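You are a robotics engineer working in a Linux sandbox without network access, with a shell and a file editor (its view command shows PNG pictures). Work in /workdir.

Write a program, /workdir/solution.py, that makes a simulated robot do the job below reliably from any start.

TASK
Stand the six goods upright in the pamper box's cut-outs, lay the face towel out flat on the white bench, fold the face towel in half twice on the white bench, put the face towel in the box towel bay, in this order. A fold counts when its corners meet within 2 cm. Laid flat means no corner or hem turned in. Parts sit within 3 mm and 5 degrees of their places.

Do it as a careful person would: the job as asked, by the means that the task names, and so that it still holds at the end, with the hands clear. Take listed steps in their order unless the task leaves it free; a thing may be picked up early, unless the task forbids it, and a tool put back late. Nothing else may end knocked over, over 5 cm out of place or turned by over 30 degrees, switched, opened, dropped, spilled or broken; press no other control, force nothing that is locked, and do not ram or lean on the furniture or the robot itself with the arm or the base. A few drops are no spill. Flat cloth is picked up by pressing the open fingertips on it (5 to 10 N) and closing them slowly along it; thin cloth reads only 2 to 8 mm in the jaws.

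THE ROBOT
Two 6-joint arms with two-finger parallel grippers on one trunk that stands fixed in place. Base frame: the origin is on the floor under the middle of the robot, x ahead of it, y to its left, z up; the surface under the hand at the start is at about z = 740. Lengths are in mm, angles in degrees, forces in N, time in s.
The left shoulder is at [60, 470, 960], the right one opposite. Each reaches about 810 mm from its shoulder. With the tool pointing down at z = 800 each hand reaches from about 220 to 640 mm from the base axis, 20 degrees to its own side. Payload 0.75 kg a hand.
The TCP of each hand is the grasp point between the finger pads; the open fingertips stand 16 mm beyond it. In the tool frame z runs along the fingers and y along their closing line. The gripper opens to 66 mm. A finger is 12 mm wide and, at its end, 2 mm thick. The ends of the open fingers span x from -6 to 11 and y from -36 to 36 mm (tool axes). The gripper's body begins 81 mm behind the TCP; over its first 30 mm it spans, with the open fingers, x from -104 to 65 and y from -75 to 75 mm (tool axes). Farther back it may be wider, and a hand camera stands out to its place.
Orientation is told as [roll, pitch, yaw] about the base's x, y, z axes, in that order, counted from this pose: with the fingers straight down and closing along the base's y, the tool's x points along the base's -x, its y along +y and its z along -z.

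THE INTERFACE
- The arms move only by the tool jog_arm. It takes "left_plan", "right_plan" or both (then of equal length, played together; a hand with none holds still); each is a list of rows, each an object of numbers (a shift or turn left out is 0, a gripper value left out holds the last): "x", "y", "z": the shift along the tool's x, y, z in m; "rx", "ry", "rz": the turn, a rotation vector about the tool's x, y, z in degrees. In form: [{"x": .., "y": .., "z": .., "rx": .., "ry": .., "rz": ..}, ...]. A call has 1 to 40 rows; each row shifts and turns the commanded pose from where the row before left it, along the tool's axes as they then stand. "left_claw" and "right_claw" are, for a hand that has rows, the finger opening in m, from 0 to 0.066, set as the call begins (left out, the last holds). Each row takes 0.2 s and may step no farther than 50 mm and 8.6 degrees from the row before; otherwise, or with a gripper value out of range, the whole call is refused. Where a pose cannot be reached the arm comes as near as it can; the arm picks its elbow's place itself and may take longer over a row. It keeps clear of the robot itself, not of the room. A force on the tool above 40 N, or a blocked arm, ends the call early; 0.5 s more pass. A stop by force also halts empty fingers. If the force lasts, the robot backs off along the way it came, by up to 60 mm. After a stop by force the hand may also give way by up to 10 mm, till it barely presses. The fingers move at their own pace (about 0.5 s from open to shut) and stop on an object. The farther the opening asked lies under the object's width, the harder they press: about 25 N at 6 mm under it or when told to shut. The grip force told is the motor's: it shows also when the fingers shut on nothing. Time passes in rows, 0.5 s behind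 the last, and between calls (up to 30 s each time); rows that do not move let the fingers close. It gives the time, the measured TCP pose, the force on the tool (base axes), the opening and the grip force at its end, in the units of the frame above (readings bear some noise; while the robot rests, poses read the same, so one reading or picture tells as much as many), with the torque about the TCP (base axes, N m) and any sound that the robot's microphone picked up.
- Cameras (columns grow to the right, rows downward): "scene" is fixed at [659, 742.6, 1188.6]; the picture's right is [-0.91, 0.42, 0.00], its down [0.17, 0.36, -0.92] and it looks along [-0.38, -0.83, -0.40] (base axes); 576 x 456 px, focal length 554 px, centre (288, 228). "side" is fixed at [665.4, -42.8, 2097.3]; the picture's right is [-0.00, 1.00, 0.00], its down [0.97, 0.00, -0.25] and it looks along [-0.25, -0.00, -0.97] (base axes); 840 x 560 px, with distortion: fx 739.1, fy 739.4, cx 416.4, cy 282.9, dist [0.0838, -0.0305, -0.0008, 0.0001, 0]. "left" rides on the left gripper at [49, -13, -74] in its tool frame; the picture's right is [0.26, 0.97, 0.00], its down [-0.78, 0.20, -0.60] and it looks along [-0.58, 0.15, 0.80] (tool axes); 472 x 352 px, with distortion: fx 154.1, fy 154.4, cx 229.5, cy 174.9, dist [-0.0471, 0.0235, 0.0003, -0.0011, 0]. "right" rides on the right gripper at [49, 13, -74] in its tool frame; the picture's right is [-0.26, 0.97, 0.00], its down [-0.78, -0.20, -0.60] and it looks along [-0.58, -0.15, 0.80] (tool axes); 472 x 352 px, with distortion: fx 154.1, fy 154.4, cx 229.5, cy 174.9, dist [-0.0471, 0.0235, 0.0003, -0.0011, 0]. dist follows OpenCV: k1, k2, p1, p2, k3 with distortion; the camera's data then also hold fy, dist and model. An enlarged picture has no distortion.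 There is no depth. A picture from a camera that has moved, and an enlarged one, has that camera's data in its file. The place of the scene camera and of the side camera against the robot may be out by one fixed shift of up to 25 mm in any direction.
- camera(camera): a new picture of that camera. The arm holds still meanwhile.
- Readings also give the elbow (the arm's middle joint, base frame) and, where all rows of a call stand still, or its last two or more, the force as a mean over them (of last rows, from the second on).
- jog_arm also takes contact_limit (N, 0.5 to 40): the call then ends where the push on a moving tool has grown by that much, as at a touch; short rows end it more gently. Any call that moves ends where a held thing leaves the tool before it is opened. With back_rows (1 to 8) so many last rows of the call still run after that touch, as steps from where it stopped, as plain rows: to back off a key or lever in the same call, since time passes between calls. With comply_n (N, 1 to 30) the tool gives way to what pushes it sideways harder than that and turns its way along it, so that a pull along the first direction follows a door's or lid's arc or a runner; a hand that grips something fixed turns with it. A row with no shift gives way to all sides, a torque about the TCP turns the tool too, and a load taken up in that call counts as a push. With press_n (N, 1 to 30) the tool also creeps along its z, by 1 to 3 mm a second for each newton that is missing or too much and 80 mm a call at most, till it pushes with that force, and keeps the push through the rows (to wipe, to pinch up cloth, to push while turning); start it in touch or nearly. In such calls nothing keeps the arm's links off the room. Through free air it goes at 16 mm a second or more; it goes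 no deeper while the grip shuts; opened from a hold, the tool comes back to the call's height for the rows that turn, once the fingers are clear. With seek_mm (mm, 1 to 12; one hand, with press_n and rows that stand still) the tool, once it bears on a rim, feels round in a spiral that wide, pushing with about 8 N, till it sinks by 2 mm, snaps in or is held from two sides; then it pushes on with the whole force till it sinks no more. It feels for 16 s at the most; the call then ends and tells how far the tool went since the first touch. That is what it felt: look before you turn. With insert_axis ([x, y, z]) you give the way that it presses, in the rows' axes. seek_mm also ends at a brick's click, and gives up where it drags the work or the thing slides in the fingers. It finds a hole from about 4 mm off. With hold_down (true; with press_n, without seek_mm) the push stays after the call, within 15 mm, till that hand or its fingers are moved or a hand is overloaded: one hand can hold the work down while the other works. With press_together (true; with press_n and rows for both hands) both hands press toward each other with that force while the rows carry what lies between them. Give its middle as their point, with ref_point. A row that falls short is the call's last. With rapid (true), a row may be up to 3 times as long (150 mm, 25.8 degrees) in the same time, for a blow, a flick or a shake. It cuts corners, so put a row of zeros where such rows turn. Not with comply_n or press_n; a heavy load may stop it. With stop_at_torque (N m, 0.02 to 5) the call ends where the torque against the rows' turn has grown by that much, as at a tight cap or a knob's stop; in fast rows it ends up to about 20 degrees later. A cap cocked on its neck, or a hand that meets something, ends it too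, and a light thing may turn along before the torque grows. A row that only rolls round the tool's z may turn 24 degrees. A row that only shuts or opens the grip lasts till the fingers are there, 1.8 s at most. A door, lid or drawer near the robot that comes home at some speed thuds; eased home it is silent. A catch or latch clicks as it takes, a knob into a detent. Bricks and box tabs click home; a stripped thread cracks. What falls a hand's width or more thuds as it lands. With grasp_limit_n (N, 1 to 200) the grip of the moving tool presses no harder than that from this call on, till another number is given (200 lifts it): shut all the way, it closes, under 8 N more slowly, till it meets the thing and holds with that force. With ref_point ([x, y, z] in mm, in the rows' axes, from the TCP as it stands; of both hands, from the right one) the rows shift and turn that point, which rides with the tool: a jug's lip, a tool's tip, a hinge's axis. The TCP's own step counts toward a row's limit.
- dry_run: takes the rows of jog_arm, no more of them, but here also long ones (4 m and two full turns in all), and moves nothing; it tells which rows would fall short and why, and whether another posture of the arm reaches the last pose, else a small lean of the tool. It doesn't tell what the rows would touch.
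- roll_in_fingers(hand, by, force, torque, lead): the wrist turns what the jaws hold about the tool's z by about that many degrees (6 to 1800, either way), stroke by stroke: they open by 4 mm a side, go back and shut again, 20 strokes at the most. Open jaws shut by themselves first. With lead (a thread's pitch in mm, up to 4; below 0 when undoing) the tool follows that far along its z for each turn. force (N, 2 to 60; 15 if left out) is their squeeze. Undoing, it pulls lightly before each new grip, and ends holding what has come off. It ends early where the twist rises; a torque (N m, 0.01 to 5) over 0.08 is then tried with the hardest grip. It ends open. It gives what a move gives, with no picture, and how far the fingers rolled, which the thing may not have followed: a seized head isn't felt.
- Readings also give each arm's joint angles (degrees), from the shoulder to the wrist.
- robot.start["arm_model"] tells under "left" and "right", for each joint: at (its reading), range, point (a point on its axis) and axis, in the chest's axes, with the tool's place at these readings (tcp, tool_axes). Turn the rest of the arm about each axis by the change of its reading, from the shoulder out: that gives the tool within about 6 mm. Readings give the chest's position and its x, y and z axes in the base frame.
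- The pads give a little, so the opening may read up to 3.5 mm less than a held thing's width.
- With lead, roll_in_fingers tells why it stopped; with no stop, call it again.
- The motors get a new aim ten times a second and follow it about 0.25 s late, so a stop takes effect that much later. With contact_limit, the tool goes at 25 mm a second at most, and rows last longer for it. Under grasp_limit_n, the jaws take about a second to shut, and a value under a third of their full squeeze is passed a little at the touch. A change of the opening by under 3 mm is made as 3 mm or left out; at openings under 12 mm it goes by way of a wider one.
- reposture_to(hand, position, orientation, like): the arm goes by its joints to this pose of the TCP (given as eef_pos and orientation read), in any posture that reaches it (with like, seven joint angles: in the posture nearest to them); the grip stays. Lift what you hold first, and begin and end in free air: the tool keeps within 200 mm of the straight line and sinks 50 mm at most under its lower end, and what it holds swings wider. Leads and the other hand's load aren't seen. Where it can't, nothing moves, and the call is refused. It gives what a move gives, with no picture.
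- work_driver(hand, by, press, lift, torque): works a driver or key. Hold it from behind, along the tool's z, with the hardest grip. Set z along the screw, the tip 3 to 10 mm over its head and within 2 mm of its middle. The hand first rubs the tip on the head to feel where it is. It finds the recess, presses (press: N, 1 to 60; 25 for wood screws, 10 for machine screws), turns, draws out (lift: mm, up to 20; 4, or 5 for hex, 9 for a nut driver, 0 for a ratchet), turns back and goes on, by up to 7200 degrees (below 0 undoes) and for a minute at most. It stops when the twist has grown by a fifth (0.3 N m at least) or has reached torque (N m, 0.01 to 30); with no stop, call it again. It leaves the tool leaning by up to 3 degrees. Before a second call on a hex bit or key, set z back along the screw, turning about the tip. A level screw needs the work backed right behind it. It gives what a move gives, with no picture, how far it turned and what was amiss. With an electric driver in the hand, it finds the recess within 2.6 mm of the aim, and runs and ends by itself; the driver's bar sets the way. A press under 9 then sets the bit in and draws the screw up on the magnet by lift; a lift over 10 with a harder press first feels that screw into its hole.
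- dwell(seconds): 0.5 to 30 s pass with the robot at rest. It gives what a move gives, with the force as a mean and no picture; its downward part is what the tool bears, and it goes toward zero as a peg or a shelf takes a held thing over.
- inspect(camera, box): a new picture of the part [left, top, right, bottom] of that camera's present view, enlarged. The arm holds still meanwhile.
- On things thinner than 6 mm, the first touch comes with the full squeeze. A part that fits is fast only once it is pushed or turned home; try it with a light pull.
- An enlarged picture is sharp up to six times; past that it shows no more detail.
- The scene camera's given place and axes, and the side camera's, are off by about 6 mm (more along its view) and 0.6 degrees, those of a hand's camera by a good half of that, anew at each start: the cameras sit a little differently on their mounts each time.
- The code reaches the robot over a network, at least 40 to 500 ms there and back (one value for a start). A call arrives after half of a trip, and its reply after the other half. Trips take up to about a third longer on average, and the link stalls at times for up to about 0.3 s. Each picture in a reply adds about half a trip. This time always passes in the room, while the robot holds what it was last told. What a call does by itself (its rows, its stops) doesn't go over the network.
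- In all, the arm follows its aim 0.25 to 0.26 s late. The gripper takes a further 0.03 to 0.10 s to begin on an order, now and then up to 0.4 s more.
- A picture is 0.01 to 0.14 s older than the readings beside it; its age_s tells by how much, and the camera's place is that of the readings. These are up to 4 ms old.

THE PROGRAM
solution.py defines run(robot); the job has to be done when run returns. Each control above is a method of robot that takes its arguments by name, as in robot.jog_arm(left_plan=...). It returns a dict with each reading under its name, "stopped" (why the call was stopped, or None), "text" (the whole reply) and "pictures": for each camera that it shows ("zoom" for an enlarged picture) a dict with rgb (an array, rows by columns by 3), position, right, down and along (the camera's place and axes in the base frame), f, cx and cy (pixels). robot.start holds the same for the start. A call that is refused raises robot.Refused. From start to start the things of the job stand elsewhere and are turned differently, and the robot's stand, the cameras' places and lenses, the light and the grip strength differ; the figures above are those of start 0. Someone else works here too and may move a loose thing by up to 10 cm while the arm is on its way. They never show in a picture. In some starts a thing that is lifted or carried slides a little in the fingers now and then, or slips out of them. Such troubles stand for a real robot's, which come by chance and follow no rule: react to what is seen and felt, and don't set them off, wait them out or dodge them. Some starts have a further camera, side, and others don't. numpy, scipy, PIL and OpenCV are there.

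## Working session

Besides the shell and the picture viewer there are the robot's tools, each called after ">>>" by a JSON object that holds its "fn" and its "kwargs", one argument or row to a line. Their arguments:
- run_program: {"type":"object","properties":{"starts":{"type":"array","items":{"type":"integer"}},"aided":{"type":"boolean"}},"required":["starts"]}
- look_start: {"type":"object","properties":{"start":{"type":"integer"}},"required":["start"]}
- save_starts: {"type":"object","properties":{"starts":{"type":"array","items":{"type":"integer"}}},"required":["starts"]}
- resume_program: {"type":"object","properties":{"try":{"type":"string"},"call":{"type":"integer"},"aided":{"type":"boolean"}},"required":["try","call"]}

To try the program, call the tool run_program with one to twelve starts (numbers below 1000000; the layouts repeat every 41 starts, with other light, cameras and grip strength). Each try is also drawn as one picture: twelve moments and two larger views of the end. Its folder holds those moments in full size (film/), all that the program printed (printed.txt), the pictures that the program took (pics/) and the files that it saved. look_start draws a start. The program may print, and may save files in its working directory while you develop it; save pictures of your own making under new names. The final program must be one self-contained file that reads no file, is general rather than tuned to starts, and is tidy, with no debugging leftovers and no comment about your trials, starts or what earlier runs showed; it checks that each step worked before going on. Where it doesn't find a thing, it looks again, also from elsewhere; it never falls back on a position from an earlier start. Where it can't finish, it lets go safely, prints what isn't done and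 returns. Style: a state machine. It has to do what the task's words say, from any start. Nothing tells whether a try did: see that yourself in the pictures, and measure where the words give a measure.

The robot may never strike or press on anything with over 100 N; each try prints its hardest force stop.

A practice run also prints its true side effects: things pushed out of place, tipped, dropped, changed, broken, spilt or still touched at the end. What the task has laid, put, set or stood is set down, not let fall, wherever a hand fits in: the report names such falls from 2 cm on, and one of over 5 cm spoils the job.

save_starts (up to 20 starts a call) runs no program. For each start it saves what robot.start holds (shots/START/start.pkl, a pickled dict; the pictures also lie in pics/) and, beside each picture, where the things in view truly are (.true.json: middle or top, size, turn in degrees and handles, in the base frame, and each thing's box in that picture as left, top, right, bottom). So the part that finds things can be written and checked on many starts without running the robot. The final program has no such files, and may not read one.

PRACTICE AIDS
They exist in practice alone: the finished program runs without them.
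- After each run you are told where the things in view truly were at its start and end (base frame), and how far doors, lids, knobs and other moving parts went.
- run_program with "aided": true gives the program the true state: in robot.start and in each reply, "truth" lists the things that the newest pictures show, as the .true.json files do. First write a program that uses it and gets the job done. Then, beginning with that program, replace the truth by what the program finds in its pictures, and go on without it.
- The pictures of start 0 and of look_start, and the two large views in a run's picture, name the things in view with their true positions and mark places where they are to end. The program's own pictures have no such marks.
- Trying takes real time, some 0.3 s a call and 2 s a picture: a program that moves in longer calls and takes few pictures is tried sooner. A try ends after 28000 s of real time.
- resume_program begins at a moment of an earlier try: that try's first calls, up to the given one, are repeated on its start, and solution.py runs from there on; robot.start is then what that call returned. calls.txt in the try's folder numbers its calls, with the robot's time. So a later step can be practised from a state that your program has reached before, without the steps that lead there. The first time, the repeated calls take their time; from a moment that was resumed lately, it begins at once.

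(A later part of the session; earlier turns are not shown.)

```bash
cd /workdir; cat src/80_towel.py src/90_job.py
```

```text
# ------------------------------------------------------------------ the towel

MIDLINE = 25.0


def hanging(arm, x, z, half, way, least=0):
    """The pose in which a hand holds its end of a hem that runs from left to right and is to go this way along x."""
    return arm.reaching([x, MIDLINE + arm.side * half, z], -arm.side * (90 + 45 * way), least)


def laying_way(tips):
    """Which way along x to lay the towel down so that it keeps its upper face up."""
    return 1 if np.cross(tips[1].place - tips[0].place, toward(tips[0].inward) + toward(tips[1].inward))[2] < 0 else -1


def pair_routes(arms, tips):
    """Each hand's poses from rest to a pinch across its tip and on to hanging, or None if they can't be gone."""
    options, way = [], laying_way(tips)
    for arm, tip, other in zip(arms, tips, tips[::-1]):
        spot, routes = tip.place + 20 * toward(tip.inward) + UP * 2, []
        for lean in (0, 10, -10, 20):
            T = tips_at(spot, tip.inward, lean, tip.inward)
            beside = shifted(T, 50 * unit(tip.place - other.place) + UP * 110)
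            if spot[0] > 255 and min(arm.ease(T), arm.ease(shifted(T, UP * 110))) > 1:
                lifted = hanging(arm, 450, 1080, 120, way, 20 * (way < 0))
                routes.append((lean ** 2 / 15, [resting(arm), beside, shifted(T, UP * 110), T, shifted(T, UP * 90), lifted]))
        options.append(routes)
    for left, right in sorted(product(*options), key=lambda pair: pair[0][0] + pair[1][0]):
        routes = dict(zip(arms, (left[1], right[1])))
        if room_along(routes) > 8:
            return routes
    return None


def backed_off(T):
    """The poses by which the open fingers leave the cloth."""
    return [shifted(T @ pose([0, 0, -30]), UP * rise) for rise in (0, 70)]


def first_fold(arm, corners, share, lean):
    """A hand's pose on the arc from its near corner to the far one, where the fingers lean back toward the fold."""
    near, far = corners[[3, 2] if arm.side > 0 else [0, 1]]
    ahead = unit(corners[1] + corners[2] - corners[0] - corners[3])
    right = np.cross(ahead, UP)
    start = near + 9 * (ahead + right * arm.side) + UP * 2
    end = far - PAR["short1"] * ahead + (PAR["in1"] * arm.side + PAR["skew"]) * right + UP * PAR["z1"]
    place = start + (end - start) * (1 - np.cos(np.pi * share)) / 2 + UP * 75 * np.sin(np.pi * share)
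    facing = heading(ahead) + arm.side * (70 * share - 125)
    slant = share * (22 * toward(facing) + lean * toward(facing - 90 * arm.side))
    return tips_at(place, facing, np.linalg.norm(slant), heading(slant))


def second_fold(corners, share):
    """The left hand's pose on the arc from the left end of the halved towel to its right end."""
    way = unit(corners[1] - corners[2])
    inward = np.cross(way, UP)
    start = corners[2] + 65 * inward + 10 * way + UP * 5
    end = corners[1] + PAR["to2"] * inward - PAR["short2"] * way + UP * 32
    place = start + (end - start) * (1 - np.cos(np.pi * share)) / 2 + UP * 80 * np.sin(np.pi * share)
    return tips_at(place, heading(-inward), 10 - 60 * share, heading(way))


def stow_route(arm, box):
    """How to lay the folded towel, which hangs by a corner, along a diagonal of the bay: (worth, side, poses)."""
    middle, options = apply(box, BAY_MIDDLE), []
    goods = [(good, box @ good.seat) for good in GOODS]
    for way, side, lean in product(yaw_of(box) + np.array([45, 135]), (-90, 90), (40, 32, 24, 16)):
        course = [(55, 235, 0), (50, 170, 0), (5, 135, 0.3), (-42, 80, 0.75), (-PAR["end3"], PAR["rise3"] + lean / 2, 1)]
        route = [tips_at(middle + along * toward(way) + UP * rise, way + side, lean * share, way) for along, rise, share in course]
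        ease = min(arm.ease(T) for T in route + backed_off(route[-1]))
        points = apply(route[-1], hand_points(PAR['open3']))
        room = min(clearance(points, [(BOX, box), *goods]) * 3, points[:, 0].min() - 205)
        options.append((min(ease, room, 4) * 10 + lean + min(ease, 15) / 2 - side / 45, side, route))
    return max(options, key=first)


class Folding:
    """The states that lay the towel out, fold it and put it away. Each gives the next state."""

    def views_of(self, points, count, height):
        """Look at the points from so many places, with one hand after the other."""
        plans, views = vantages(self.rig.arms, points, count, height), []
        for arm in sorted(self.rig.arms, key=lambda arm: arm.side * arm.goal[1, 3]):
            for T in sorted((T for chosen, T in plans if chosen is arm), key=lambda T: arm.joints(T)[5]):
                self.rest(*[other for other in self.rig.arms if other is not arm])
                self.rig.travel({arm: T}, HIGH - 40, 40, {arm: 66})
                views.append(self.rig.look(arm, points))
        return views

    def see_towel(self, count):
        """Find the towel, first where it was last; keeps its outline and gives so many close views of it."""
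        for place in [self.towel_place, *([x, y, BENCH] for y in (400, 100, -200) for x in (380, 600))]:
            place = np.array(place, float)
            wide = level(Chart(place[:2] - 200, place[:2] + 201, 50).spots.reshape(-1, 2), BENCH)
            try:
                rough = Outline(self.views_of(wide, 1, 1040), place, 420)
            except Trouble:
                continue
            if rough.area > 5000:
                break
        else:
            raise Trouble("the towel is not to be seen")
        views = []
        for more in (count, 2, 2):
            rim = rough.points[::20]
            views += self.views_of(np.vstack([rim + 25 * unit(rim - rough.middle), (rim + rough.middle)[::3] / 2]), more, 960)
            rough = self.outline = Outline(views, rough.middle, 280)
            self.towel_place = rough.middle
            log("towel", rough.middle, rough.area / SIDE ** 2, rough.sure.mean(), len(views))
            if rough.sure.mean() > 0.97:
                return views
        raise Trouble("the towel's outline is not to be seen all round")

    def see_corner(self, arm, corners, k, z=BENCH + 3):
        """Where the towel's edges meet near one of its expected corners, in a new view from where the hand is."""
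        corner = corners[k]
        ways = [unit(corners[other % 4] - corner) for other in (k - 1, k + 1)]
        view = self.rig.look(arm, corner + level(oblong(150, 150), 0))
        outline = Outline([view], corner, 100, z)
        found = crossing(*[outline.line(corner + 15 * way, corner + 65 * way, 24) for way in ways])
        log("corner", arm.name, k, found, found - corner)
        return found

    def lower(self, holds, opening, press=0.3):
        """Set the open fingertips down at {arm: pose}."""
        rig = self.rig
        rig.travel({arm: shifted(T, UP * 50) for arm, T in holds.items()}, BENCH + 110, claws=dict.fromkeys(holds, opening))
        rig.move({arm: [shifted(T, UP * 16)] for arm, T in holds.items()}, 10)
        for arm in holds:
            arm.learn(0.7)
        rig.move({arm: [T] for arm, T in holds.items()}, 6, press=press)
        log("down", *[(arm.name, _fmt(arm.tips - apply(T, FINGERTIPS)), _fmt(arm.force)) for arm, T in holds.items()])
        if any(np.linalg.norm(arm.tips - apply(T, FINGERTIPS)) > 25 for arm, T in holds.items()):
            raise Trouble("the fingers did not get down to the towel")

    def pinch(self, holds, opening, press=0.3):
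        """Pinch up the cloth at {arm: pose}."""
        self.lower(holds, opening, press)
        self.rig.grip(dict.fromkeys(holds, 0))
        log("pinched", [(arm.opening, arm.squeeze) for arm in holds], _tw())
        self.check_hold(holds)

    def check_hold(self, arms):
        if any(arm.opening < 1.5 for arm in arms):
            raise Trouble("the fingers have no hold of the towel")

    def let_go(self, arms, opening=66):
        self.way_down = None
        self.rig.grip(dict.fromkeys(arms, opening))
        self.rig.move({arm: backed_off(arm.goal) for arm in arms}, 14)

    def inspect_towel(self):
        """See how the towel lies and go on from there."""
        self.look_again = self.inspect_towel
        self.looks += 1
        if self.looks > PAR["looks"]:
            raise GiveUp("the towel would not lie as it should")
        self.views = self.see_towel(2 if self.folds else 4)
        if self.folds == 2 and self.misshape(146, 146) < 30:
            return self.bring_quarter
        self.folds = min(self.folds, 1)
        if self.folds == 1 and self.misshape(SIDE, 146) < 25:
            return self.bring_half
        self.folds, self.open_side = 0, 0.0
        return self.bring_flat if self.misshape(SIDE, SIDE) < 40 else self.choose_tips

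    def misshape(self, length, width):
        """How far the outline is from an oblong; keeps its corners, the open side running from corner 1 to corner 2."""
        try:
            corners = self.outline.corners()
        except Trouble:
            return np.inf
        sides = (corners + np.roll(corners, -1, 0)) / 2 - corners.mean(0)
        self.corners = corners = np.roll(corners, 1 - np.argmax(unit(sides) @ toward(self.open_side)), 0)
        self.sides = np.linalg.norm(corners - np.roll(corners, -1, 0), axis=1)
        gaps = np.linalg.norm(self.outline.points - corners[:, None], axis=2).min(1)
        log("shape", self.sides, gaps, self.outline.area / length / width, corners[:, :2], _tw())
        if gaps.max() > (30 if self.folds else 14) or self.outline.area < 0.85 * length * width:
            return np.inf
        self.open_side = heading(corners[2] - corners[1]) - 90
        return abs(self.sides - [width, length, width, length]).max()

    def choose_tips(self):
        """Choose the two tips that are most likely neighbouring corners, and bring them within reach of both hands."""
        arms, middle = self.rig.arms, self.outline.middle
        tips = sorted(find_tips(self.views, middle), key=lambda tip: -tip.merit)[:5]
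        tips += [bulge for bulge in self.outline.bulges() if all(np.linalg.norm(bulge.place - tip.place) > 25 for tip in tips)]
        log("tips", *[_fmt([*tip.place[:2], tip.inward, tip.merit]) for tip in tips], _tw())

        def worth(pair):
            tried = sum(np.linalg.norm(tip.place - place) < 20 for tip in pair for place in self.pinched)
            near = (pair[0].place + pair[1].place)[0] / 2
            return sum(np.log(tip.merit) + np.linalg.norm(tip.place - middle) / 250 for tip in pair) - near / 600 - tried / 2

        pairs = [(a, b) for a, b in permutations(tips, 2) if 120 < np.linalg.norm(a.place - b.place) < SIDE + 30 and a.place[1] > b.place[1] - 40]
        for pair in sorted(pairs, key=worth, reverse=True)[:8]:
            self.routes, self.way = pair_routes(arms, pair), laying_way(pair)
            log("pair", pair[0].place, pair[1].place, bool(self.routes))
            if self.routes:
                self.pinched += [tip.place for tip in pair]
                return self.spread
            between, nearest = (pair[0].place + pair[1].place) / 2, self.outline.points[:, 0].min()
            shifts = [[x, y - between[1], 0] for x in range(-240, 161, 20) for y in range(-60, 161, 20)]
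            for shift in sorted(np.array(shifts), key=np.linalg.norm):
                if nearest + shift[0] > min(nearest, max(self.front - 80, 210)) - 1 and all(
                        pair_routes(arms, [tip.moved(pose(shift + slip)) for tip in pair]) for slip in ([8, 8, 0], [8, -8, 0], [-8, 0, 0])):
                    self.drag(shift + 12 * unit(shift))
                    return self.inspect_towel
        self.drag(np.array([max(self.front + 130, 420), MIDLINE, BENCH]) - middle, 60, 0)
        return self.inspect_towel

    def drag(self, shift, angle=0.0, lead=0.7):
        """Press the open fingertips on the towel, toward its leading side, and slide and turn it as far as one hand can."""
        rig, middle = self.rig, self.outline.middle
        ahead = self.outline.points - middle
        spot = middle + lead * ahead[np.argmax(ahead @ unit(shift) - 2 * abs(np.cross(unit(shift), ahead)[:, 2]))]
        spot[0] = max(spot[0], 262)
        motion = [upright(middle + share * shift, share * angle) @ pose(-middle) for share in np.linspace(0, 1, 7)]
        plans = []
        for arm, facing, lean in product(rig.arms, range(-180, 180, 30), (0, 15, 30)):
            poses = [T @ tips_at(spot, facing, lean, facing) for T in motion]
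            fine = np.minimum.accumulate([arm.ease(T) > 1 and T[0, 3] > 255 for T in poses]).sum()
            awkward = abs(wrap(facing + angle / 2 - arm.bearing(spot))) / 500 + arm.distance(spot) / 2000 + lean / 100
            plans.append((fine - awkward, arm, poses[:fine]))
        _, arm, poses = max(plans, key=first)
        if len(poses) < 2:
            raise Trouble("the towel is out of reach")
        self.rest(*[other for other in rig.arms if other is not arm])
        self.lower({arm: shifted(poses[0], UP * 42)}, 66, 0.5)
        while arm.goal[2, 3] - arm.now[2, 3] > 1 and apply(arm.goal, FINGERTIPS)[2] > BENCH + 2:
            rig.shift(arm, -UP * 5, 5, press=0.5)
        height = UP * (arm.tips[2] - BENCH)
        rig.move({arm: [shifted(T, height) for T in poses[1:]]}, 15, press=0.4)
        log("dragged", arm.name, len(poses), height[2], arm.tips, arm.force)
        rig.shift(arm, UP * 80, 14)
        self.towel_place = apply(motion[len(poses) - 1], middle)
        self.open_side += yaw_of(motion[len(poses) - 1])

    def spread(self):
        """Lift the towel by two tips, draw it taut between them and lay it down, trailing it over the bench."""
        rig, way = self.rig, self.way
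        self.rest()
        rig.move({arm: route[1:3] for arm, route in self.routes.items()}, claws=dict.fromkeys(rig.arms, 50))
        self.pinch({arm: route[3] for arm, route in self.routes.items()}, 50)
        near = max(self.front + 5, 275)
        begin, end = (665, near + 30) if way < 0 else (255, near + SIDE - 20)
        course = [(0, 985), (0.25, 915), (0.55, 835), (0.85, 765), (1, 752)]
        self.towel_place, self.pinched, self.ironed = np.array([near + SIDE / 2, MIDLINE, BENCH]), [], 0
        self.way_down = {arm: [hanging(arm, 450, z, 120, way) for z in (950, 790)] for arm in rig.arms}
        rig.move({arm: route[4:5] for arm, route in self.routes.items()}, 15)
        rig.move({arm: route[5:] for arm, route in self.routes.items()}, 20)
        for half in range(120, 181, 6):
            rig.move({arm: [hanging(arm, begin, 1050, half, way)] for arm in rig.arms}, 20)
            log("hang", half, rig.left.tips - rig.right.tips, [arm.opening for arm in rig.arms], _tw())
            if 2 * half - (rig.left.tips - rig.right.tips)[1] > 11:
                break
        rig.move({arm: [hanging(arm, begin + share * (end - begin), z, half, way) for share, z in course] for arm in rig.arms}, 20)
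        log("lying", way, rig.left.tips, rig.right.tips)
        self.let_go(rig.arms)
        log("laid", _snap("laid"))
        return self.inspect_towel

    def bring_flat(self):
        """Draw the last waves out of the towel, and bring it to where both hands can fold it."""
        arms, corners, near = self.rig.arms, self.corners, max(self.front, 258)
        flat = self.sides.min() > SIDE - 14 and self.outline.area > 0.95 * SIDE ** 2
        if flat and corners[:, 0].min() > near - 6:
            for self.lean in (32, 24, 16, 8)[:2 + 2 * (corners[:, 0].min() < near + 22)]:
                if all(arm.ease(first_fold(arm, corners, share, self.lean)) > 1 for arm in arms for share in (0, 0.5, 1)):
                    return self.fold_once
        self.ironed += 1
        if abs(self.open_side) > 15 or self.ironed > 3:
            return self.choose_tips
        shift = np.array([near + 10 - corners[:, 0].min(), MIDLINE - corners[:, 1].mean(), 0])
        if not flat:
            way = toward(self.open_side + 90 * (self.sides.argmin() % 2))
            shift = way * (SIDE + 8 - self.sides.min()) * (1 if shift @ way > 12 else -1)
        self.drag(shift)
        return self.inspect_towel

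    def fold_once(self):
        """Carry the two near corners over to the far ones."""
        rig, corners = self.rig, self.corners.copy()
        self.rest()
        above = {}
        for arm, near in zip(rig.arms, corners[[3, 0]]):
            facing = self.open_side - 45 * arm.side
            above[arm] = tips_at(near + 35 * toward(self.open_side + 8 * arm.side) + UP * 90, facing, 15, facing)
        rig.travel(above, HIGH - 40, claws=dict.fromkeys(rig.arms, 66))
        corners[[3, 0]] = [self.see_corner(arm, self.corners, k) for arm, k in zip(rig.arms, (3, 0))]

        def arc(*tenths):
            return {arm: [first_fold(arm, corners, k / 10, self.lean) for k in tenths] for arm in rig.arms}

        self.pinch({arm: first_fold(arm, corners, 0, 0) for arm in rig.arms}, 50)
        log("bite", *[_fmt((arm.tips - corners[k]) @ about(2, self.open_side)[:3, :2]) for arm, k in zip(rig.arms, (3, 0))])
        self.way_down = arc(4, 2, 0)
        rig.move(arc(1, 2, 3, 4, 5, 6), 20)
        self.check_hold(rig.arms)
        corners[[2, 1]] = [self.see_corner(arm, self.corners, k) for arm, k in zip(rig.arms, (2, 1))]
        rig.move(arc(7, 8, 9, 10), 14)
        log("over", *[_fmt((arm.tips - corners[k]) @ about(2, self.open_side)[:3, :3]) for arm, k in zip(rig.arms, (2, 1))], _tw())
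        self.check_hold(rig.arms)
        self.folds, self.towel_place = 1, corners.mean(0) + toward(self.open_side) * SIDE / 4
        self.let_go(rig.arms, PAR["open1"])
        log("fold1", self.lean, _snap("fold1"), _err(toward(self.open_side)))
        return self.inspect_towel

    def bring_half(self):
        """Bring the halved towel to where the left hand can fold it again."""
        shift = np.array([max(self.front + 95, 390), 370, BENCH]) - self.corners.mean(0)
        if np.linalg.norm(shift) < 40:
            return self.fold_again
        self.drag(shift)
        return self.inspect_towel

    def fold_again(self):
        """Carry the left end of the halved towel over to its right end."""
        rig, arm, corners = self.rig, self.rig.left, self.corners.copy()
        way, inward = toward(self.open_side - 90), -toward(self.open_side)
        self.rest(rig.right)
        rig.travel({arm: tips_at(corners[2] + 25 * way + UP * 100, self.open_side, 10, self.open_side),
                    rig.right: self.view_of(rig.right, corners[1] + 30 * way, 930)}, HIGH - 40, claws=dict.fromkeys(rig.arms, 66))
        corners[2] = self.see_corner(arm, self.corners, 2, BENCH + 6)

        def arc(*tenths):
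            return {arm: [second_fold(corners, k / 10) for k in tenths]}

        log("before fold2", _err(-inward))
        self.pinch({arm: second_fold(corners, 0)}, 56, 0.4)
        log("bite", [(arm.tips - corners[2]) @ w for w in (way, inward)])
        self.way_down = arc(4, 2, 0)
        rig.move(arc(1, 2, 3), 20)
        self.check_hold([arm])
        corners[1] = self.see_corner(rig.right, self.corners, 1, BENCH + 6)
        self.rest(rig.right)
        rig.move(arc(4, 5, 6, 7, 8, 9, 10), 16)
        log("over", [(arm.tips - corners[1]) @ w for w in (way, inward, UP)], _tw())
        self.check_hold([arm])
        self.folds, self.towel_place = 2, corners[1] + 72 * (inward - way)
        self.let_go([arm], 30)
        log("fold2", _snap("fold2"), _err(way))
        return self.inspect_towel

    def bring_quarter(self):
        """Bring the folded towel to where the right hand can lift it by its open corner."""
        shift = np.array([max(self.front + 105, 380), -60, BENCH]) - self.corners.mean(0)
        angle = wrap(-45 - self.open_side)
        if np.linalg.norm(shift) < 40 and abs(angle) < 20:
            return self.stow
        self.drag(shift, angle, 0)
        return self.inspect_towel

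    def stow(self):
        """Lift the folded towel by its open corner and lay it into the bay along a diagonal."""
        rig, arm = self.rig, self.rig.right
        self.rest(rig.left)
        rig.travel({arm: self.view_of(arm, self.box[:3, 3], 1000)}, HIGH, claws={arm: 66})
        if self.see_box(rig.look(arm)) is None:
            raise Trouble("the box is not where it was")
        _, side, route = stow_route(arm, self.box)
        inward = heading(self.corners[3] - self.corners[1])
        rig.travel({arm: tips_at(self.corners[1] + 10 * toward(inward) + UP * 100, inward + side, 14, inward)}, HIGH, 40)
        spot = self.see_corner(arm, self.corners, 1, BENCH + 9) + PAR["in3"] * toward(inward) + UP * PAR["z3"]
        log("before stow", _err(toward(inward)))

        def held(along, rise, lean):
            return tips_at(spot + along * toward(inward) + UP * rise, inward + side, lean, inward)

        self.pinch({arm: held(0, 0, PAR["lean3"])}, 66, 0.6)
        self.way_down = {arm: [held(70, 160, 0), held(40, 90, 14), held(0, 15, 35)]}
        rig.move({arm: [held(50, 100, 14), held(70, 230, 0)]}, 15)
        self.check_hold([arm])
        log("route", side, min(map(arm.ease, route)), 180 - lean_of(route[-1]), _tw())
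        rig.move({arm: route[:1]}, 25)
        self.check_hold([arm])
        self.way_down = None
        rig.move({arm: route[1:]}, 12)
        log("released", _tw())
        self.let_go([arm], PAR["open3"])
        self.rest(arm)
        log("stowed", _snap("stowed"), _err(at_height(route[0][:3, 3] - route[-1][:3, 3], 0)))
        return self.inspect_bay

    def inspect_bay(self):
        self.views_of(apply(self.box, level(oblong(190, 190), 0) + BAY_MIDDLE), 3, 960)
        return self.return_box

    def return_box(self):
        self.slide_box(self.home)
        self.rest()
        return None
# ------------------------------------------------------------------ the job


class Job(Packing, Folding):
    """The state machine: each state does one step, checks it and gives the next state."""

    def __init__(self, robot):
        self.rig = Rig(robot)
        self.look_again, self.troubles = self.calibrate, 0
        self.box = self.home = self.held = self.way_down = None
        self.loose, self.seated, self.restood = {}, [], set()
        self.towel_place, self.open_side = np.array([400.0, 280.0, BENCH]), 0.0
        self.looks = self.ironed = self.folds = 0
        self.pinched = []

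    def work(self, state):
        while state:
            log("==", state.__name__, _state(self, state))
            try:
                state = state()
            except (Trouble, self.rig.robot.Refused) as trouble:
                log("TROUBLE", trouble)
                self.troubles += 1
                if self.troubles > PAR['troubles']:
                    raise GiveUp(str(trouble))
                state = self.recover

    def recover(self):
        """Set down what the hands still hold, lift them clear and look again."""
        rig = self.rig
        way, self.way_down = self.way_down, None
        if way:
            rig.move(way, 15)
        if self.held is not None and rig.right.opening > self.grasp.width - 8:
            return self.put_back
        self.held = None
        rig.grip({arm: min(66, arm.opening + 30) for arm in rig.arms})
        rig.move({arm: [shifted(arm.goal, UP * max(0, 900 - arm.goal[2, 3]))] for arm in rig.arms}, 14)
        rig.resync(*rig.arms)
        return self.look_again


def run(robot):
    job = Job(robot)
    log("start", _begin(job))
    try:
        job.work(job.calibrate)
    except GiveUp as reason:
        print(f"Not done: {reason}.")
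```

>>> {"fn": "run_program", "kwargs": {
  "starts": [0,1,2,3,4,5,6,7,8,9,10,11],
  "aided": true
}}

```text
start 0: the program ran to its end; ended at 313 s after 226 calls; force stops 0; side effects: none; picture: runs/050_start0/film.png
truly, at the start (base frame, mm): pamper box middle [485.0, -47.0, 760.0], turned -107.0 degrees; lip balm middle [310.0, -234.0, 773.0], turned -150.0 degrees; guest soap middle [629.0, -286.0, 764.0], turned -65.0 degrees; salts tube middle [389.0, -354.0, 784.0], turned 130.0 degrees; butter tin middle [278.0, -389.0, 761.0], turned 138.0 degrees; bath oil bottle middle [565.0, -235.0, 781.0], turned -40.0 degrees; beeswax candle middle [472.0, -354.0, 764.0], turned -112.0 degrees; face towel middle [387.0, 321.0, 762.0], its own corners [[456.0, 363.0, 767.0], [410.0, 280.0, 742.0], [455.0, 287.0, 743.0], [296.0, 423.0, 743.0]], 23% lying open; white bench top [540.0, 60.0, 740.0], turned -90.0 degrees; box towel bay top [423.0, -28.0, 744.0], turned -107.0 degrees
truly, at the end (base frame, mm): pamper box middle [387.0, -89.0, 760.0], turned -108.0 degrees; lip balm middle [469.0, -48.0, 787.0], turned -162.0 degrees; guest soap middle [448.0, -108.0, 778.0], turned -108.0 degrees; salts tube middle [389.0, -354.0, 784.0], turned 130.0 degrees; butter tin middle [526.0, -72.0, 775.0], turned -111.0 degrees; bath oil bottle middle [512.0, -279.0, 756.0], turned -47.0 degrees; beeswax candle middle [489.0, -188.0, 778.0], turned -108.0 degrees; face towel middle [387.0, 321.0, 762.0], its own corners [[456.0, 363.0, 767.0], [410.0, 280.0, 742.0], [455.0, 287.0, 743.0], [296.0, 423.0, 743.0]], 23% lying open; white bench top [540.0, 60.0, 740.0], turned -90.0 degrees; box towel bay top [325.0, -69.0, 744.0], turned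 -108.0 degrees
Not done: there is no way to take the bath oil bottle.

start 1: the program ran to its end; ended at 709 s after 390 calls; force stops 0; side effects: none; picture: runs/050_start1/film.png
truly, at the start (base frame, mm): pamper box middle [496.0, -34.0, 760.0], turned 88.0 degrees; lip balm middle [482.0, -333.0, 773.0], turned -92.0 degrees; guest soap middle [297.0, -451.0, 764.0], turned 34.0 degrees; salts tube middle [363.0, -457.0, 784.0], turned 22.0 degrees; butter tin middle [429.0, -216.0, 761.0], turned -10.0 degrees; bath oil bottle middle [427.0, -366.0, 781.0], turned 134.0 degrees; beeswax candle middle [350.0, -384.0, 764.0], turned -1.0 degrees; face towel middle [343.0, 310.0, 763.0], its own corners [[419.0, 335.0, 749.0], [354.0, 270.0, 742.0], [416.0, 281.0, 743.0], [269.0, 413.0, 743.0]], 22% lying open; white bench top [490.0, 60.0, 740.0], turned -90.0 degrees; box towel bay top [561.0, -36.0, 744.0], turned 88.0 degrees
truly, at the end (base frame, mm): pamper box middle [496.0, -35.0, 760.0], turned 89.0 degrees; lip balm middle [430.0, -100.0, 787.0], turned -55.0 degrees; guest soap middle [431.0, -36.0, 778.0], turned 89.0 degrees; salts tube middle [432.0, 31.0, 798.0], turned 14.0 degrees; butter tin middle [369.0, -95.0, 775.0], turned 6.0 degrees; bath oil bottle middle [369.0, -32.0, 795.0], turned 179.0 degrees; beeswax candle middle [371.0, 28.0, 778.0], turned -31.0 degrees; face towel middle [579.0, -43.0, 758.0], its own corners [[644.0, -120.0, 762.0], [628.0, -122.0, 764.0], [631.0, -113.0, 748.0], [643.0, -109.0, 767.0]], 25% lying open; white bench top [490.0, 60.0, 740.0], turned -90.0 degrees; box towel bay top [561.0, -36.0, 744.0], turned 89.0 degrees

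start 2: the program ran to its end; ended at 670 s after 337 calls; force stops 0; side effects: none; picture: runs/050_start2/film.png
truly, at the start (base frame, mm): pamper box middle [475.0, -24.0, 760.0], turned 116.0 degrees; lip balm middle [463.0, -349.0, 773.0], turned -134.0 degrees; guest soap middle [290.0, -363.0, 764.0], turned 94.0 degrees; salts tube middle [488.0, -232.0, 784.0], turned 48.0 degrees; butter tin middle [449.0, -434.0, 761.0], turned -147.0 degrees; bath oil bottle middle [627.0, -454.0, 781.0], turned 71.0 degrees; beeswax candle middle [568.0, -301.0, 764.0], turned -146.0 degrees; face towel middle [445.0, 340.0, 761.0], its own corners [[513.0, 342.0, 775.0], [452.0, 292.0, 743.0], [508.0, 276.0, 743.0], [383.0, 466.0, 743.0]], 25% lying open; white bench top [590.0, 60.0, 740.0], turned -90.0 degrees; box towel bay top [533.0, 4.0, 744.0], turned 116.0 degrees
truly, at the end (base frame, mm): pamper box middle [474.0, -30.0, 760.0], turned 118.0 degrees; lip balm middle [446.0, -119.0, 787.0], turned -108.0 degrees; guest soap middle [417.0, -62.0, 778.0], turned -63.0 degrees; salts tube middle [385.0, -3.0, 798.0], turned 75.0 degrees; butter tin middle [390.0, -143.0, 775.0], turned -66.0 degrees; bath oil bottle middle [360.0, -88.0, 795.0], turned -154.0 degrees; beeswax candle middle [333.0, -34.0, 778.0], turned -123.0 degrees; face towel middle [527.0, 10.0, 758.0], its own corners [[572.0, 95.0, 767.0], [568.0, 93.0, 760.0], [559.0, 90.0, 752.0], [560.0, 99.0, 771.0]], 26% lying open; white bench top [590.0, 60.0, 740.0], turned -90.0 degrees; box towel bay top [531.0, 0.0, 744.0], turned 118.0 degrees

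start 3: the program ran to its end; ended at 1313 s after 651 calls; force stops 0; side effects: none; picture: runs/050_start3/film.png
truly, at the start (base frame, mm): pamper box middle [390.0, 47.0, 760.0], turned -87.0 degrees; lip balm middle [518.0, -394.0, 773.0], turned 40.0 degrees; guest soap middle [321.0, -171.0, 764.0], turned -149.0 degrees; salts tube middle [595.0, -292.0, 784.0], turned -28.0 degrees; butter tin middle [328.0, -310.0, 761.0], turned 94.0 degrees; bath oil bottle middle [224.0, -201.0, 781.0], turned -115.0 degrees; beeswax candle middle [440.0, -128.0, 764.0], turned -145.0 degrees; face towel middle [428.0, 300.0, 762.0], its own corners [[498.0, 329.0, 776.0], [443.0, 256.0, 743.0], [501.0, 270.0, 743.0], [349.0, 405.0, 743.0]], 23% lying open; white bench top [540.0, 110.0, 740.0], turned -90.0 degrees; box towel bay top [325.0, 43.0, 744.0], turned -87.0 degrees
truly, at the end (base frame, mm): pamper box middle [497.0, -412.0, 760.0], turned -84.0 degrees; lip balm middle [554.0, -339.0, 787.0], turned 84.0 degrees; guest soap middle [562.0, -402.0, 778.0], turned -84.0 degrees; salts tube middle [569.0, -469.0, 798.0], turned 7.0 degrees; butter tin middle [616.0, -338.0, 775.0], turned -157.0 degrees; bath oil bottle middle [624.0, -398.0, 795.0], turned 96.0 degrees; beeswax candle middle [631.0, -458.0, 778.0], turned -83.0 degrees; face towel middle [478.0, 22.0, 746.0], its own corners [[553.0, 161.0, 753.0], [534.0, -131.0, 758.0], [544.0, -125.0, 743.0], [553.0, 174.0, 743.0]], 53% lying open; white bench top [540.0, 110.0, 740.0], turned -90.0 degrees; box towel bay top [433.0, -419.0, 744.0], turned -84.0 degrees
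Not done: the towel would not lie as it should.

start 4: the program ran to its end; ended at 1115 s after 509 calls; force stops 0; side effects: none; picture: runs/050_start4/film.png
truly, at the start (base frame, mm): pamper box middle [449.0, -92.0, 760.0], turned -83.0 degrees; lip balm middle [232.0, -186.0, 773.0], turned 138.0 degrees; guest soap middle [407.0, -486.0, 764.0], turned -143.0 degrees; salts tube middle [445.0, -289.0, 784.0], turned 47.0 degrees; butter tin middle [658.0, -370.0, 761.0], turned 170.0 degrees; bath oil bottle middle [322.0, -346.0, 781.0], turned 32.0 degrees; beeswax candle middle [435.0, -405.0, 764.0], turned -100.0 degrees; face towel middle [442.0, 225.0, 764.0], its own corners [[518.0, 259.0, 751.0], [459.0, 185.0, 743.0], [515.0, 202.0, 743.0], [343.0, 317.0, 743.0]], 23% lying open; white bench top [540.0, -40.0, 740.0], turned -90.0 degrees; box towel bay top [385.0, -100.0, 744.0], turned -83.0 degrees
truly, at the end (base frame, mm): pamper box middle [452.0, -100.0, 760.0], turned -85.0 degrees; lip balm middle [511.0, -28.0, 787.0], turned 136.0 degrees; guest soap middle [517.0, -91.0, 778.0], turned -84.0 degrees; salts tube middle [523.0, -157.0, 798.0], turned 46.0 degrees; butter tin middle [574.0, -27.0, 775.0], turned -162.0 degrees; bath oil bottle middle [578.0, -88.0, 795.0], turned 95.0 degrees; beeswax candle middle [585.0, -148.0, 778.0], turned -84.0 degrees; face towel middle [384.0, -127.0, 756.0], its own corners [[333.0, -202.0, 768.0], [319.0, -204.0, 752.0], [308.0, -190.0, 753.0], [313.0, -200.0, 760.0]], 26% lying open; white bench top [540.0, -40.0, 740.0], turned -90.0 degrees; box towel bay top [388.0, -106.0, 744.0], turned -85.0 degrees

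start 5: the program ran to its end; ended at 831 s after 413 calls; force stops 0; side effects: none; picture: runs/050_start5/film.png
truly, at the start (base frame, mm): pamper box middle [464.0, -1.0, 760.0], turned -87.0 degrees; lip balm middle [507.0, -383.0, 773.0], turned 5.0 degrees; guest soap middle [393.0, -423.0, 764.0], turned -166.0 degrees; salts tube middle [324.0, -238.0, 784.0], turned -110.0 degrees; butter tin middle [355.0, -163.0, 761.0], turned -119.0 degrees; bath oil bottle middle [658.0, -205.0, 781.0], turned -142.0 degrees; beeswax candle middle [376.0, -356.0, 764.0], turned -78.0 degrees; face towel middle [394.0, 273.0, 763.0], its own corners [[468.0, 318.0, 752.0], [416.0, 238.0, 743.0], [464.0, 256.0, 743.0], [292.0, 358.0, 743.0]], 22% lying open; white bench top [590.0, 60.0, 740.0], turned -90.0 degrees; box towel bay top [400.0, -4.0, 744.0], turned -87.0 degrees
truly, at the end (base frame, mm): pamper box middle [473.0, -7.0, 760.0], turned -88.0 degrees; lip balm middle [536.0, 61.0, 787.0], turned 37.0 degrees; guest soap middle [539.0, -3.0, 778.0], turned -88.0 degrees; salts tube middle [539.0, -70.0, 798.0], turned -115.0 degrees; butter tin middle [598.0, 58.0, 775.0], turned 152.0 degrees; bath oil bottle middle [600.0, -5.0, 795.0], turned -89.0 degrees; beeswax candle middle [602.0, -64.0, 778.0], turned -88.0 degrees; face towel middle [418.0, -5.0, 757.0], its own corners [[336.0, -84.0, 749.0], [356.0, -74.0, 747.0], [422.0, -95.0, 747.0], [350.0, -91.0, 758.0]], 31% lying open; white bench top [590.0, 60.0, 740.0], turned -90.0 degrees; box towel bay top [408.0, -9.0, 744.0], turned -88.0 degrees

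start 6: the program ran to its end; ended at 1507 s after 633 calls; force stops 0; side effects: none; picture: runs/050_start6/film.png
truly, at the start (base frame, mm): pamper box middle [441.0, -31.0, 760.0], turned -90.0 degrees; lip balm middle [420.0, -190.0, 773.0], turned 8.0 degrees; guest soap middle [345.0, -367.0, 764.0], turned 57.0 degrees; salts tube middle [406.0, -265.0, 784.0], turned -62.0 degrees; butter tin middle [236.0, -372.0, 761.0], turned 174.0 degrees; bath oil bottle middle [486.0, -248.0, 781.0], turned 152.0 degrees; beeswax candle middle [263.0, -267.0, 764.0], turned 131.0 degrees; face towel middle [361.0, 272.0, 761.0], its own corners [[429.0, 290.0, 766.0], [386.0, 216.0, 743.0], [445.0, 251.0, 743.0], [260.0, 374.0, 743.0]], 26% lying open; white bench top [490.0, 60.0, 740.0], turned -90.0 degrees; box towel bay top [376.0, -31.0, 744.0], turned -90.0 degrees
truly, at the end (base frame, mm): pamper box middle [550.0, -403.0, 760.0], turned -88.0 degrees; lip balm middle [613.0, -335.0, 787.0], turned -7.0 degrees; guest soap middle [615.0, -399.0, 778.0], turned 92.0 degrees; salts tube middle [618.0, -465.0, 798.0], turned -35.0 degrees; butter tin middle [675.0, -338.0, 775.0], turned 92.0 degrees; bath oil bottle middle [677.0, -399.0, 795.0], turned -179.0 degrees; beeswax candle middle [680.0, -459.0, 778.0], turned 32.0 degrees; face towel middle [392.0, 308.0, 752.0], its own corners [[454.0, 231.0, 761.0], [457.0, 235.0, 755.0], [458.0, 236.0, 743.0], [464.0, 247.0, 764.0]], 27% lying open; white bench top [490.0, 60.0, 740.0], turned -90.0 degrees; box towel bay top [485.0, -405.0, 744.0], turned -88.0 degrees
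Not done: the towel would not lie as it should.

start 7: the program ran to its end; ended at 973 s after 436 calls; force stops 1, the hardest at 40 N; side effects: none; picture: runs/050_start7/film.png
truly, at the start (base frame, mm): pamper box middle [524.0, 26.0, 760.0], turned -91.0 degrees; lip balm middle [449.0, -230.0, 773.0], turned 69.0 degrees; guest soap middle [475.0, -296.0, 764.0], turned -141.0 degrees; salts tube middle [398.0, -296.0, 784.0], turned 38.0 degrees; butter tin middle [282.0, -311.0, 761.0], turned 24.0 degrees; bath oil bottle middle [555.0, -184.0, 781.0], turned -11.0 degrees; beeswax candle middle [319.0, -181.0, 764.0], turned -158.0 degrees; face towel middle [475.0, 332.0, 764.0], its own corners [[551.0, 366.0, 753.0], [494.0, 291.0, 743.0], [550.0, 309.0, 743.0], [378.0, 425.0, 743.0]], 23% lying open; white bench top [590.0, 60.0, 740.0], turned -90.0 degrees; box towel bay top [459.0, 27.0, 744.0], turned -91.0 degrees
truly, at the end (base frame, mm): pamper box middle [533.0, 17.0, 760.0], turned -94.0 degrees; lip balm middle [602.0, 79.0, 787.0], turned 158.0 degrees; guest soap middle [598.0, 15.0, 778.0], turned -94.0 degrees; salts tube middle [593.0, -52.0, 798.0], turned 42.0 degrees; butter tin middle [663.0, 70.0, 775.0], turned -32.0 degrees; bath oil bottle middle [659.0, 9.0, 795.0], turned 87.0 degrees; beeswax candle middle [655.0, -51.0, 778.0], turned -153.0 degrees; face towel middle [474.0, 38.0, 770.0], its own corners [[384.0, 43.0, 803.0], [415.0, 29.0, 826.0], [500.0, -58.0, 771.0], [379.0, 56.0, 747.0]], 20% lying open; white bench top [590.0, 60.0, 740.0], turned -90.0 degrees; box towel bay top [468.0, 21.0, 744.0], turned -94.0 degrees

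start 8: the program ran to its end; ended at 670 s after 350 calls; force stops 0; side effects: none; picture: runs/050_start8/film.png
truly, at the start (base frame, mm): pamper box middle [474.0, -78.0, 760.0], turned -82.0 degrees; lip balm middle [486.0, -422.0, 773.0], turned 49.0 degrees; guest soap middle [663.0, -289.0, 764.0], turned 147.0 degrees; salts tube middle [286.0, -436.0, 784.0], turned -45.0 degrees; butter tin middle [377.0, -262.0, 761.0], turned -143.0 degrees; bath oil bottle middle [475.0, -325.0, 781.0], turned -140.0 degrees; beeswax candle middle [560.0, -409.0, 764.0], turned 61.0 degrees; face towel middle [373.0, 201.0, 763.0], its own corners [[449.0, 217.0, 749.0], [386.0, 157.0, 742.0], [443.0, 166.0, 743.0], [289.0, 297.0, 743.0]], 22% lying open; white bench top [540.0, 10.0, 740.0], turned -90.0 degrees; box towel bay top [410.0, -87.0, 744.0], turned -82.0 degrees
truly, at the end (base frame, mm): pamper box middle [480.0, -88.0, 760.0], turned -82.0 degrees; lip balm middle [535.0, -13.0, 787.0], turned 100.0 degrees; guest soap middle [544.0, -77.0, 778.0], turned -82.0 degrees; salts tube middle [552.0, -144.0, 798.0], turned -30.0 degrees; butter tin middle [598.0, -10.0, 775.0], turned -51.0 degrees; bath oil bottle middle [606.0, -72.0, 795.0], turned -172.0 degrees; beeswax candle middle [613.0, -131.0, 778.0], turned 99.0 degrees; face towel middle [407.0, -99.0, 759.0], its own corners [[347.0, -177.0, 761.0], [344.0, -175.0, 753.0], [350.0, -167.0, 747.0], [365.0, -184.0, 766.0]], 26% lying open; white bench top [540.0, 10.0, 740.0], turned -90.0 degrees; box towel bay top [415.0, -96.0, 744.0], turned -82.0 degrees

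start 9: the program ran to its end; ended at 1158 s after 542 calls; force stops 0; side effects: none; picture: runs/050_start9/film.png
truly, at the start (base frame, mm): pamper box middle [568.0, -77.0, 760.0], turned -74.0 degrees; lip balm middle [492.0, -343.0, 773.0], turned -58.0 degrees; guest soap middle [402.0, -371.0, 764.0], turned 42.0 degrees; salts tube middle [516.0, -260.0, 784.0], turned 59.0 degrees; butter tin middle [659.0, -438.0, 761.0], turned 35.0 degrees; bath oil bottle middle [622.0, -323.0, 781.0], turned 35.0 degrees; beeswax candle middle [319.0, -296.0, 764.0], turned 80.0 degrees; face towel middle [428.0, 235.0, 763.0], its own corners [[501.0, 323.0, 745.0], [441.0, 194.0, 743.0], [500.0, 219.0, 743.0], [337.0, 327.0, 743.0]], 23% lying open; white bench top [590.0, 10.0, 740.0], turned -90.0 degrees; box towel bay top [505.0, -95.0, 744.0], turned -74.0 degrees
truly, at the end (base frame, mm): pamper box middle [569.0, -83.0, 760.0], turned -75.0 degrees; lip balm middle [614.0, -3.0, 787.0], turned -14.0 degrees; guest soap middle [632.0, -64.0, 778.0], turned 106.0 degrees; salts tube middle [649.0, -129.0, 798.0], turned 59.0 degrees; butter tin middle [676.0, 8.0, 775.0], turned 80.0 degrees; bath oil bottle middle [692.0, -52.0, 795.0], turned 15.0 degrees; beeswax candle middle [708.0, -109.0, 778.0], turned -135.0 degrees; face towel middle [502.0, -114.0, 759.0], its own corners [[472.0, -194.0, 773.0], [456.0, -197.0, 747.0], [449.0, -207.0, 752.0], [455.0, -199.0, 758.0]], 26% lying open; white bench top [590.0, 10.0, 740.0], turned -90.0 degrees; box towel bay top [507.0, -101.0, 744.0], turned -75.0 degrees

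start 10: the program ran to its end; ended at 687 s after 349 calls; force stops 0; side effects: none; picture: runs/050_start10/film.png
truly, at the start (base frame, mm): pamper box middle [480.0, 20.0, 760.0], turned 82.0 degrees; lip balm middle [229.0, -290.0, 773.0], turned -151.0 degrees; guest soap middle [294.0, -252.0, 764.0], turned 32.0 degrees; salts tube middle [583.0, -337.0, 784.0], turned -112.0 degrees; butter tin middle [478.0, -181.0, 761.0], turned -3.0 degrees; bath oil bottle middle [584.0, -167.0, 781.0], turned 57.0 degrees; beeswax candle middle [403.0, -284.0, 764.0], turned -17.0 degrees; face towel middle [334.0, 350.0, 763.0], its own corners [[415.0, 362.0, 768.0], [341.0, 301.0, 743.0], [400.0, 303.0, 743.0], [265.0, 464.0, 743.0]], 24% lying open; white bench top [490.0, 110.0, 740.0], turned -90.0 degrees; box towel bay top [545.0, 11.0, 744.0], turned 82.0 degrees
truly, at the end (base frame, mm): pamper box middle [480.0, 14.0, 760.0], turned 83.0 degrees; lip balm middle [407.0, -42.0, 787.0], turned -135.0 degrees; guest soap middle [415.0, 20.0, 778.0], turned 83.0 degrees; salts tube middle [423.0, 87.0, 798.0], turned -67.0 degrees; butter tin middle [347.0, -30.0, 775.0], turned 13.0 degrees; bath oil bottle middle [354.0, 31.0, 795.0], turned 81.0 degrees; beeswax candle middle [362.0, 91.0, 778.0], turned 23.0 degrees; face towel middle [558.0, 2.0, 758.0], its own corners [[604.0, -84.0, 761.0], [608.0, -84.0, 755.0], [612.0, -71.0, 747.0], [616.0, -74.0, 767.0]], 27% lying open; white bench top [490.0, 110.0, 740.0], turned -90.0 degrees; box towel bay top [545.0, 6.0, 744.0], turned 83.0 degrees

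start 11: the program ran to its end; ended at 861 s after 453 calls; force stops 0; side effects: none; picture: runs/050_start11/film.png
truly, at the start (base frame, mm): pamper box middle [461.0, -1.0, 760.0], turned -115.0 degrees; lip balm middle [501.0, -191.0, 773.0], turned 89.0 degrees; guest soap middle [488.0, -342.0, 764.0], turned 23.0 degrees; salts tube middle [240.0, -264.0, 784.0], turned 108.0 degrees; butter tin middle [316.0, -214.0, 761.0], turned 158.0 degrees; bath oil bottle middle [524.0, -251.0, 781.0], turned -112.0 degrees; beeswax candle middle [358.0, -344.0, 764.0], turned -79.0 degrees; face towel middle [377.0, 277.0, 762.0], its own corners [[477.0, 307.0, 744.0], [385.0, 235.0, 743.0], [436.0, 207.0, 743.0], [289.0, 387.0, 745.0]], 24% lying open; white bench top [540.0, 110.0, 740.0], turned -90.0 degrees; box towel bay top [402.0, 27.0, 744.0], turned -115.0 degrees
truly, at the end (base frame, mm): pamper box middle [474.0, -10.0, 760.0], turned -119.0 degrees; lip balm middle [562.0, 17.0, 787.0], turned 46.0 degrees; guest soap middle [533.0, -40.0, 778.0], turned 61.0 degrees; salts tube middle [500.0, -99.0, 798.0], turned 108.0 degrees; butter tin middle [615.0, -18.0, 775.0], turned -135.0 degrees; bath oil bottle middle [584.0, -72.0, 795.0], turned -119.0 degrees; beeswax candle middle [556.0, -125.0, 778.0], turned -119.0 degrees; face towel middle [415.0, 33.0, 758.0], its own corners [[398.0, 131.0, 764.0], [407.0, 129.0, 757.0], [403.0, 121.0, 748.0], [378.0, 123.0, 764.0]], 26% lying open; white bench top [540.0, 110.0, 740.0], turned -90.0 degrees; box towel bay top [417.0, 21.0, 744.0], turned -119.0 degrees
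```

```bash
cd /workdir; python3 sum.py 50 50; cat sum.py
```

```text
050_start0 313s c sv sb sb +++++ !!147<stopped in row 5 (right hand): the held thing > sv + !!166<stopped in row 7 (right hand): the held thing > sv !!178<there is no way to take the bath oil bottle> sv !!190<there is no way to take the bath oil bottle> sv !!202<there is no way to take the bath oil bottle> sv !!214<there is no way to take the bath oil bottle> sv !!226<there is no way to take the bath oil bottle>
050_start1 705s c sv ++++++ cg P@165 i t i t i t S (0.99) i b i b F1@281  [-13.25 -3.06] [1.28 -10.12] i h i h F2@322 {17.9} i q i q ST@359 {19.8} inspect_bay R
050_start10 683s c sv + sb +++++ cg P@166 i t i t S (0.99) i b F1@240  [-9.99 -5.02] [-0.98 -12.0] i h i h F2@281 {24.4} i q i q ST@318 {15.8} inspect_bay R
050_start11 857s c sv sb ++++++ cg P@176 i t i t i t S (0.44) i t S (0.98) i b i b F1@323  [-9.75 -2.42] [1.71 -11.88] i h i h F2@365 !!373<an edge of the towel is not straight> i h F2@385 {16.4} i q i q ST@422 {29.8} inspect_bay R
050_start2 666s c sv ++++++ cg P@158 i t i t S (0.99) i b F1@229  [-8.87 -4.29] [-3.74 -8.13] i h i h F2@269 {12.5} i q i q ST@306 {13.6} inspect_bay R
050_start3 1313s c sv !!47<the beeswax candle is no longer where it was> sv sb ++ sb ++++ cg P@192 i t i t i t S (0.87) i t i t S (0.87) i t i t S (0.85) i t i t i t S (0.48) i t i t i t S (0.94) i t i t i t i b i b F1@636  [-9.87 -6.22] [0.29 -13.0] i
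050_start4 1110s c sv sb ++++++ cg P@166 i t i t S (0.58) i t i t S (0.48) i t S (0.75) i t i t S (0.97) i b i b F1@400  [-5.92 2.22] [-5.18 -4.82] i h i h F2@441 {21.2} i q i q ST@478 {28.2} inspect_bay R
050_start5 827s c sv sb sd sb ++++++ cg P@188 i t i t i t S (0.97) i b i b F1@303  [-5.03 1.91] [-4.9 -6.08] i h i h F2@345 {17.5} i q i q ST@382 {87.1} inspect_bay R
050_start6 1506s c sv sb ++++++ cg P@166 i t i t S (0.89) i t i t S (0.98) i b i b i b i b t S (0.94) i b i b i b i b t S (0.96) i b i b F1@518 !!529<an edge of the towel is not straight> i b i b F1@579  [-3.92 -1.27] [3.26 -3.79] i h i h F2@620 {18.9} i
050_start7 968s c sv sb ++++++ cg P@166 i t i t i t i t S (0.99) i b i b F1@306  [-7.97 -3.07] [-6.92 -9.06] i h i h F2@347 {15.0} i q i q ST@384 !!392<stopped in row 1 (right hand): the force on th> i q ST@402 {BAD} inspect_bay R
050_start8 666s c sv sb ++++++ cg P@166 i t i t S (0.99) i b F1@240  [-8.0 -4.0] [-1.0 -8.0] i h i h F2@282 {16.6} i q i q ST@319 {22.8} inspect_bay R
050_start9 1153s c sv sb sb ++++++ cg P@178 i t i t i t S (0.63) i t i t S (0.7) i t S !!336<the fingers have no hold of the towel> i t i t S (0.98) i b i b F1@429  [0.04 -1.0] [0.37 -9.99] i h i h F2@472 {20.1} i q i q ST@510 {26.9} inspect_bay R
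import sys,re,glob
# sum.py first last : compact story of each run
a,b=int(sys.argv[1]),int(sys.argv[2])
AB=dict(inspect_towel='i',choose_tips='t',spread='S',bring_flat='b',fold_once='F1',bring_half='h',fold_again='F2',bring_quarter='q',stow='ST',return_box='R',park_box='P',survey='sv',recover='',choose='',pick='',insert='+',set_down='sd',shift_box='sb',calibrate='c',check_goods='cg')
for d in sorted(glob.glob('runs/[0-9]*')):
    n=int(d[5:8])
    if not a<=n<=b: continue
    try: L=open(d+'/log.txt').read().splitlines()
    except Exception: print(d,'no log');continue
    out=[]
    for l in L:
        w=l.split()
        if w[2]=='==':
            t=AB.get(w[3],w[3])
            if t in('P','F1','F2','ST'): t+='@'+w[0]
            if t: out.append(t)
        elif w[2]=='TROUBLE': out.append('!!'+w[0]+'<'+' '.join(w[3:])[:46]+'>')
        elif w[2]=='laid': out.append('('+(re.search(r'open (\S+)',l) or [0,'?'])[1]+')')
        elif w[2]=='fold1': out.append(l[l.find('ERR')+15:] if 'ERR' in l else '')
        elif w[2] in('fold2','stowed'): out.append('{'+(re.search(r'SPREAD (\S+)',l) or [0,'BAD'])[1]+'}')
    print(d[5:],L[-1].split()[1]+'s',' '.join(out).replace('+ +','++').replace('+ +','++'))
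```

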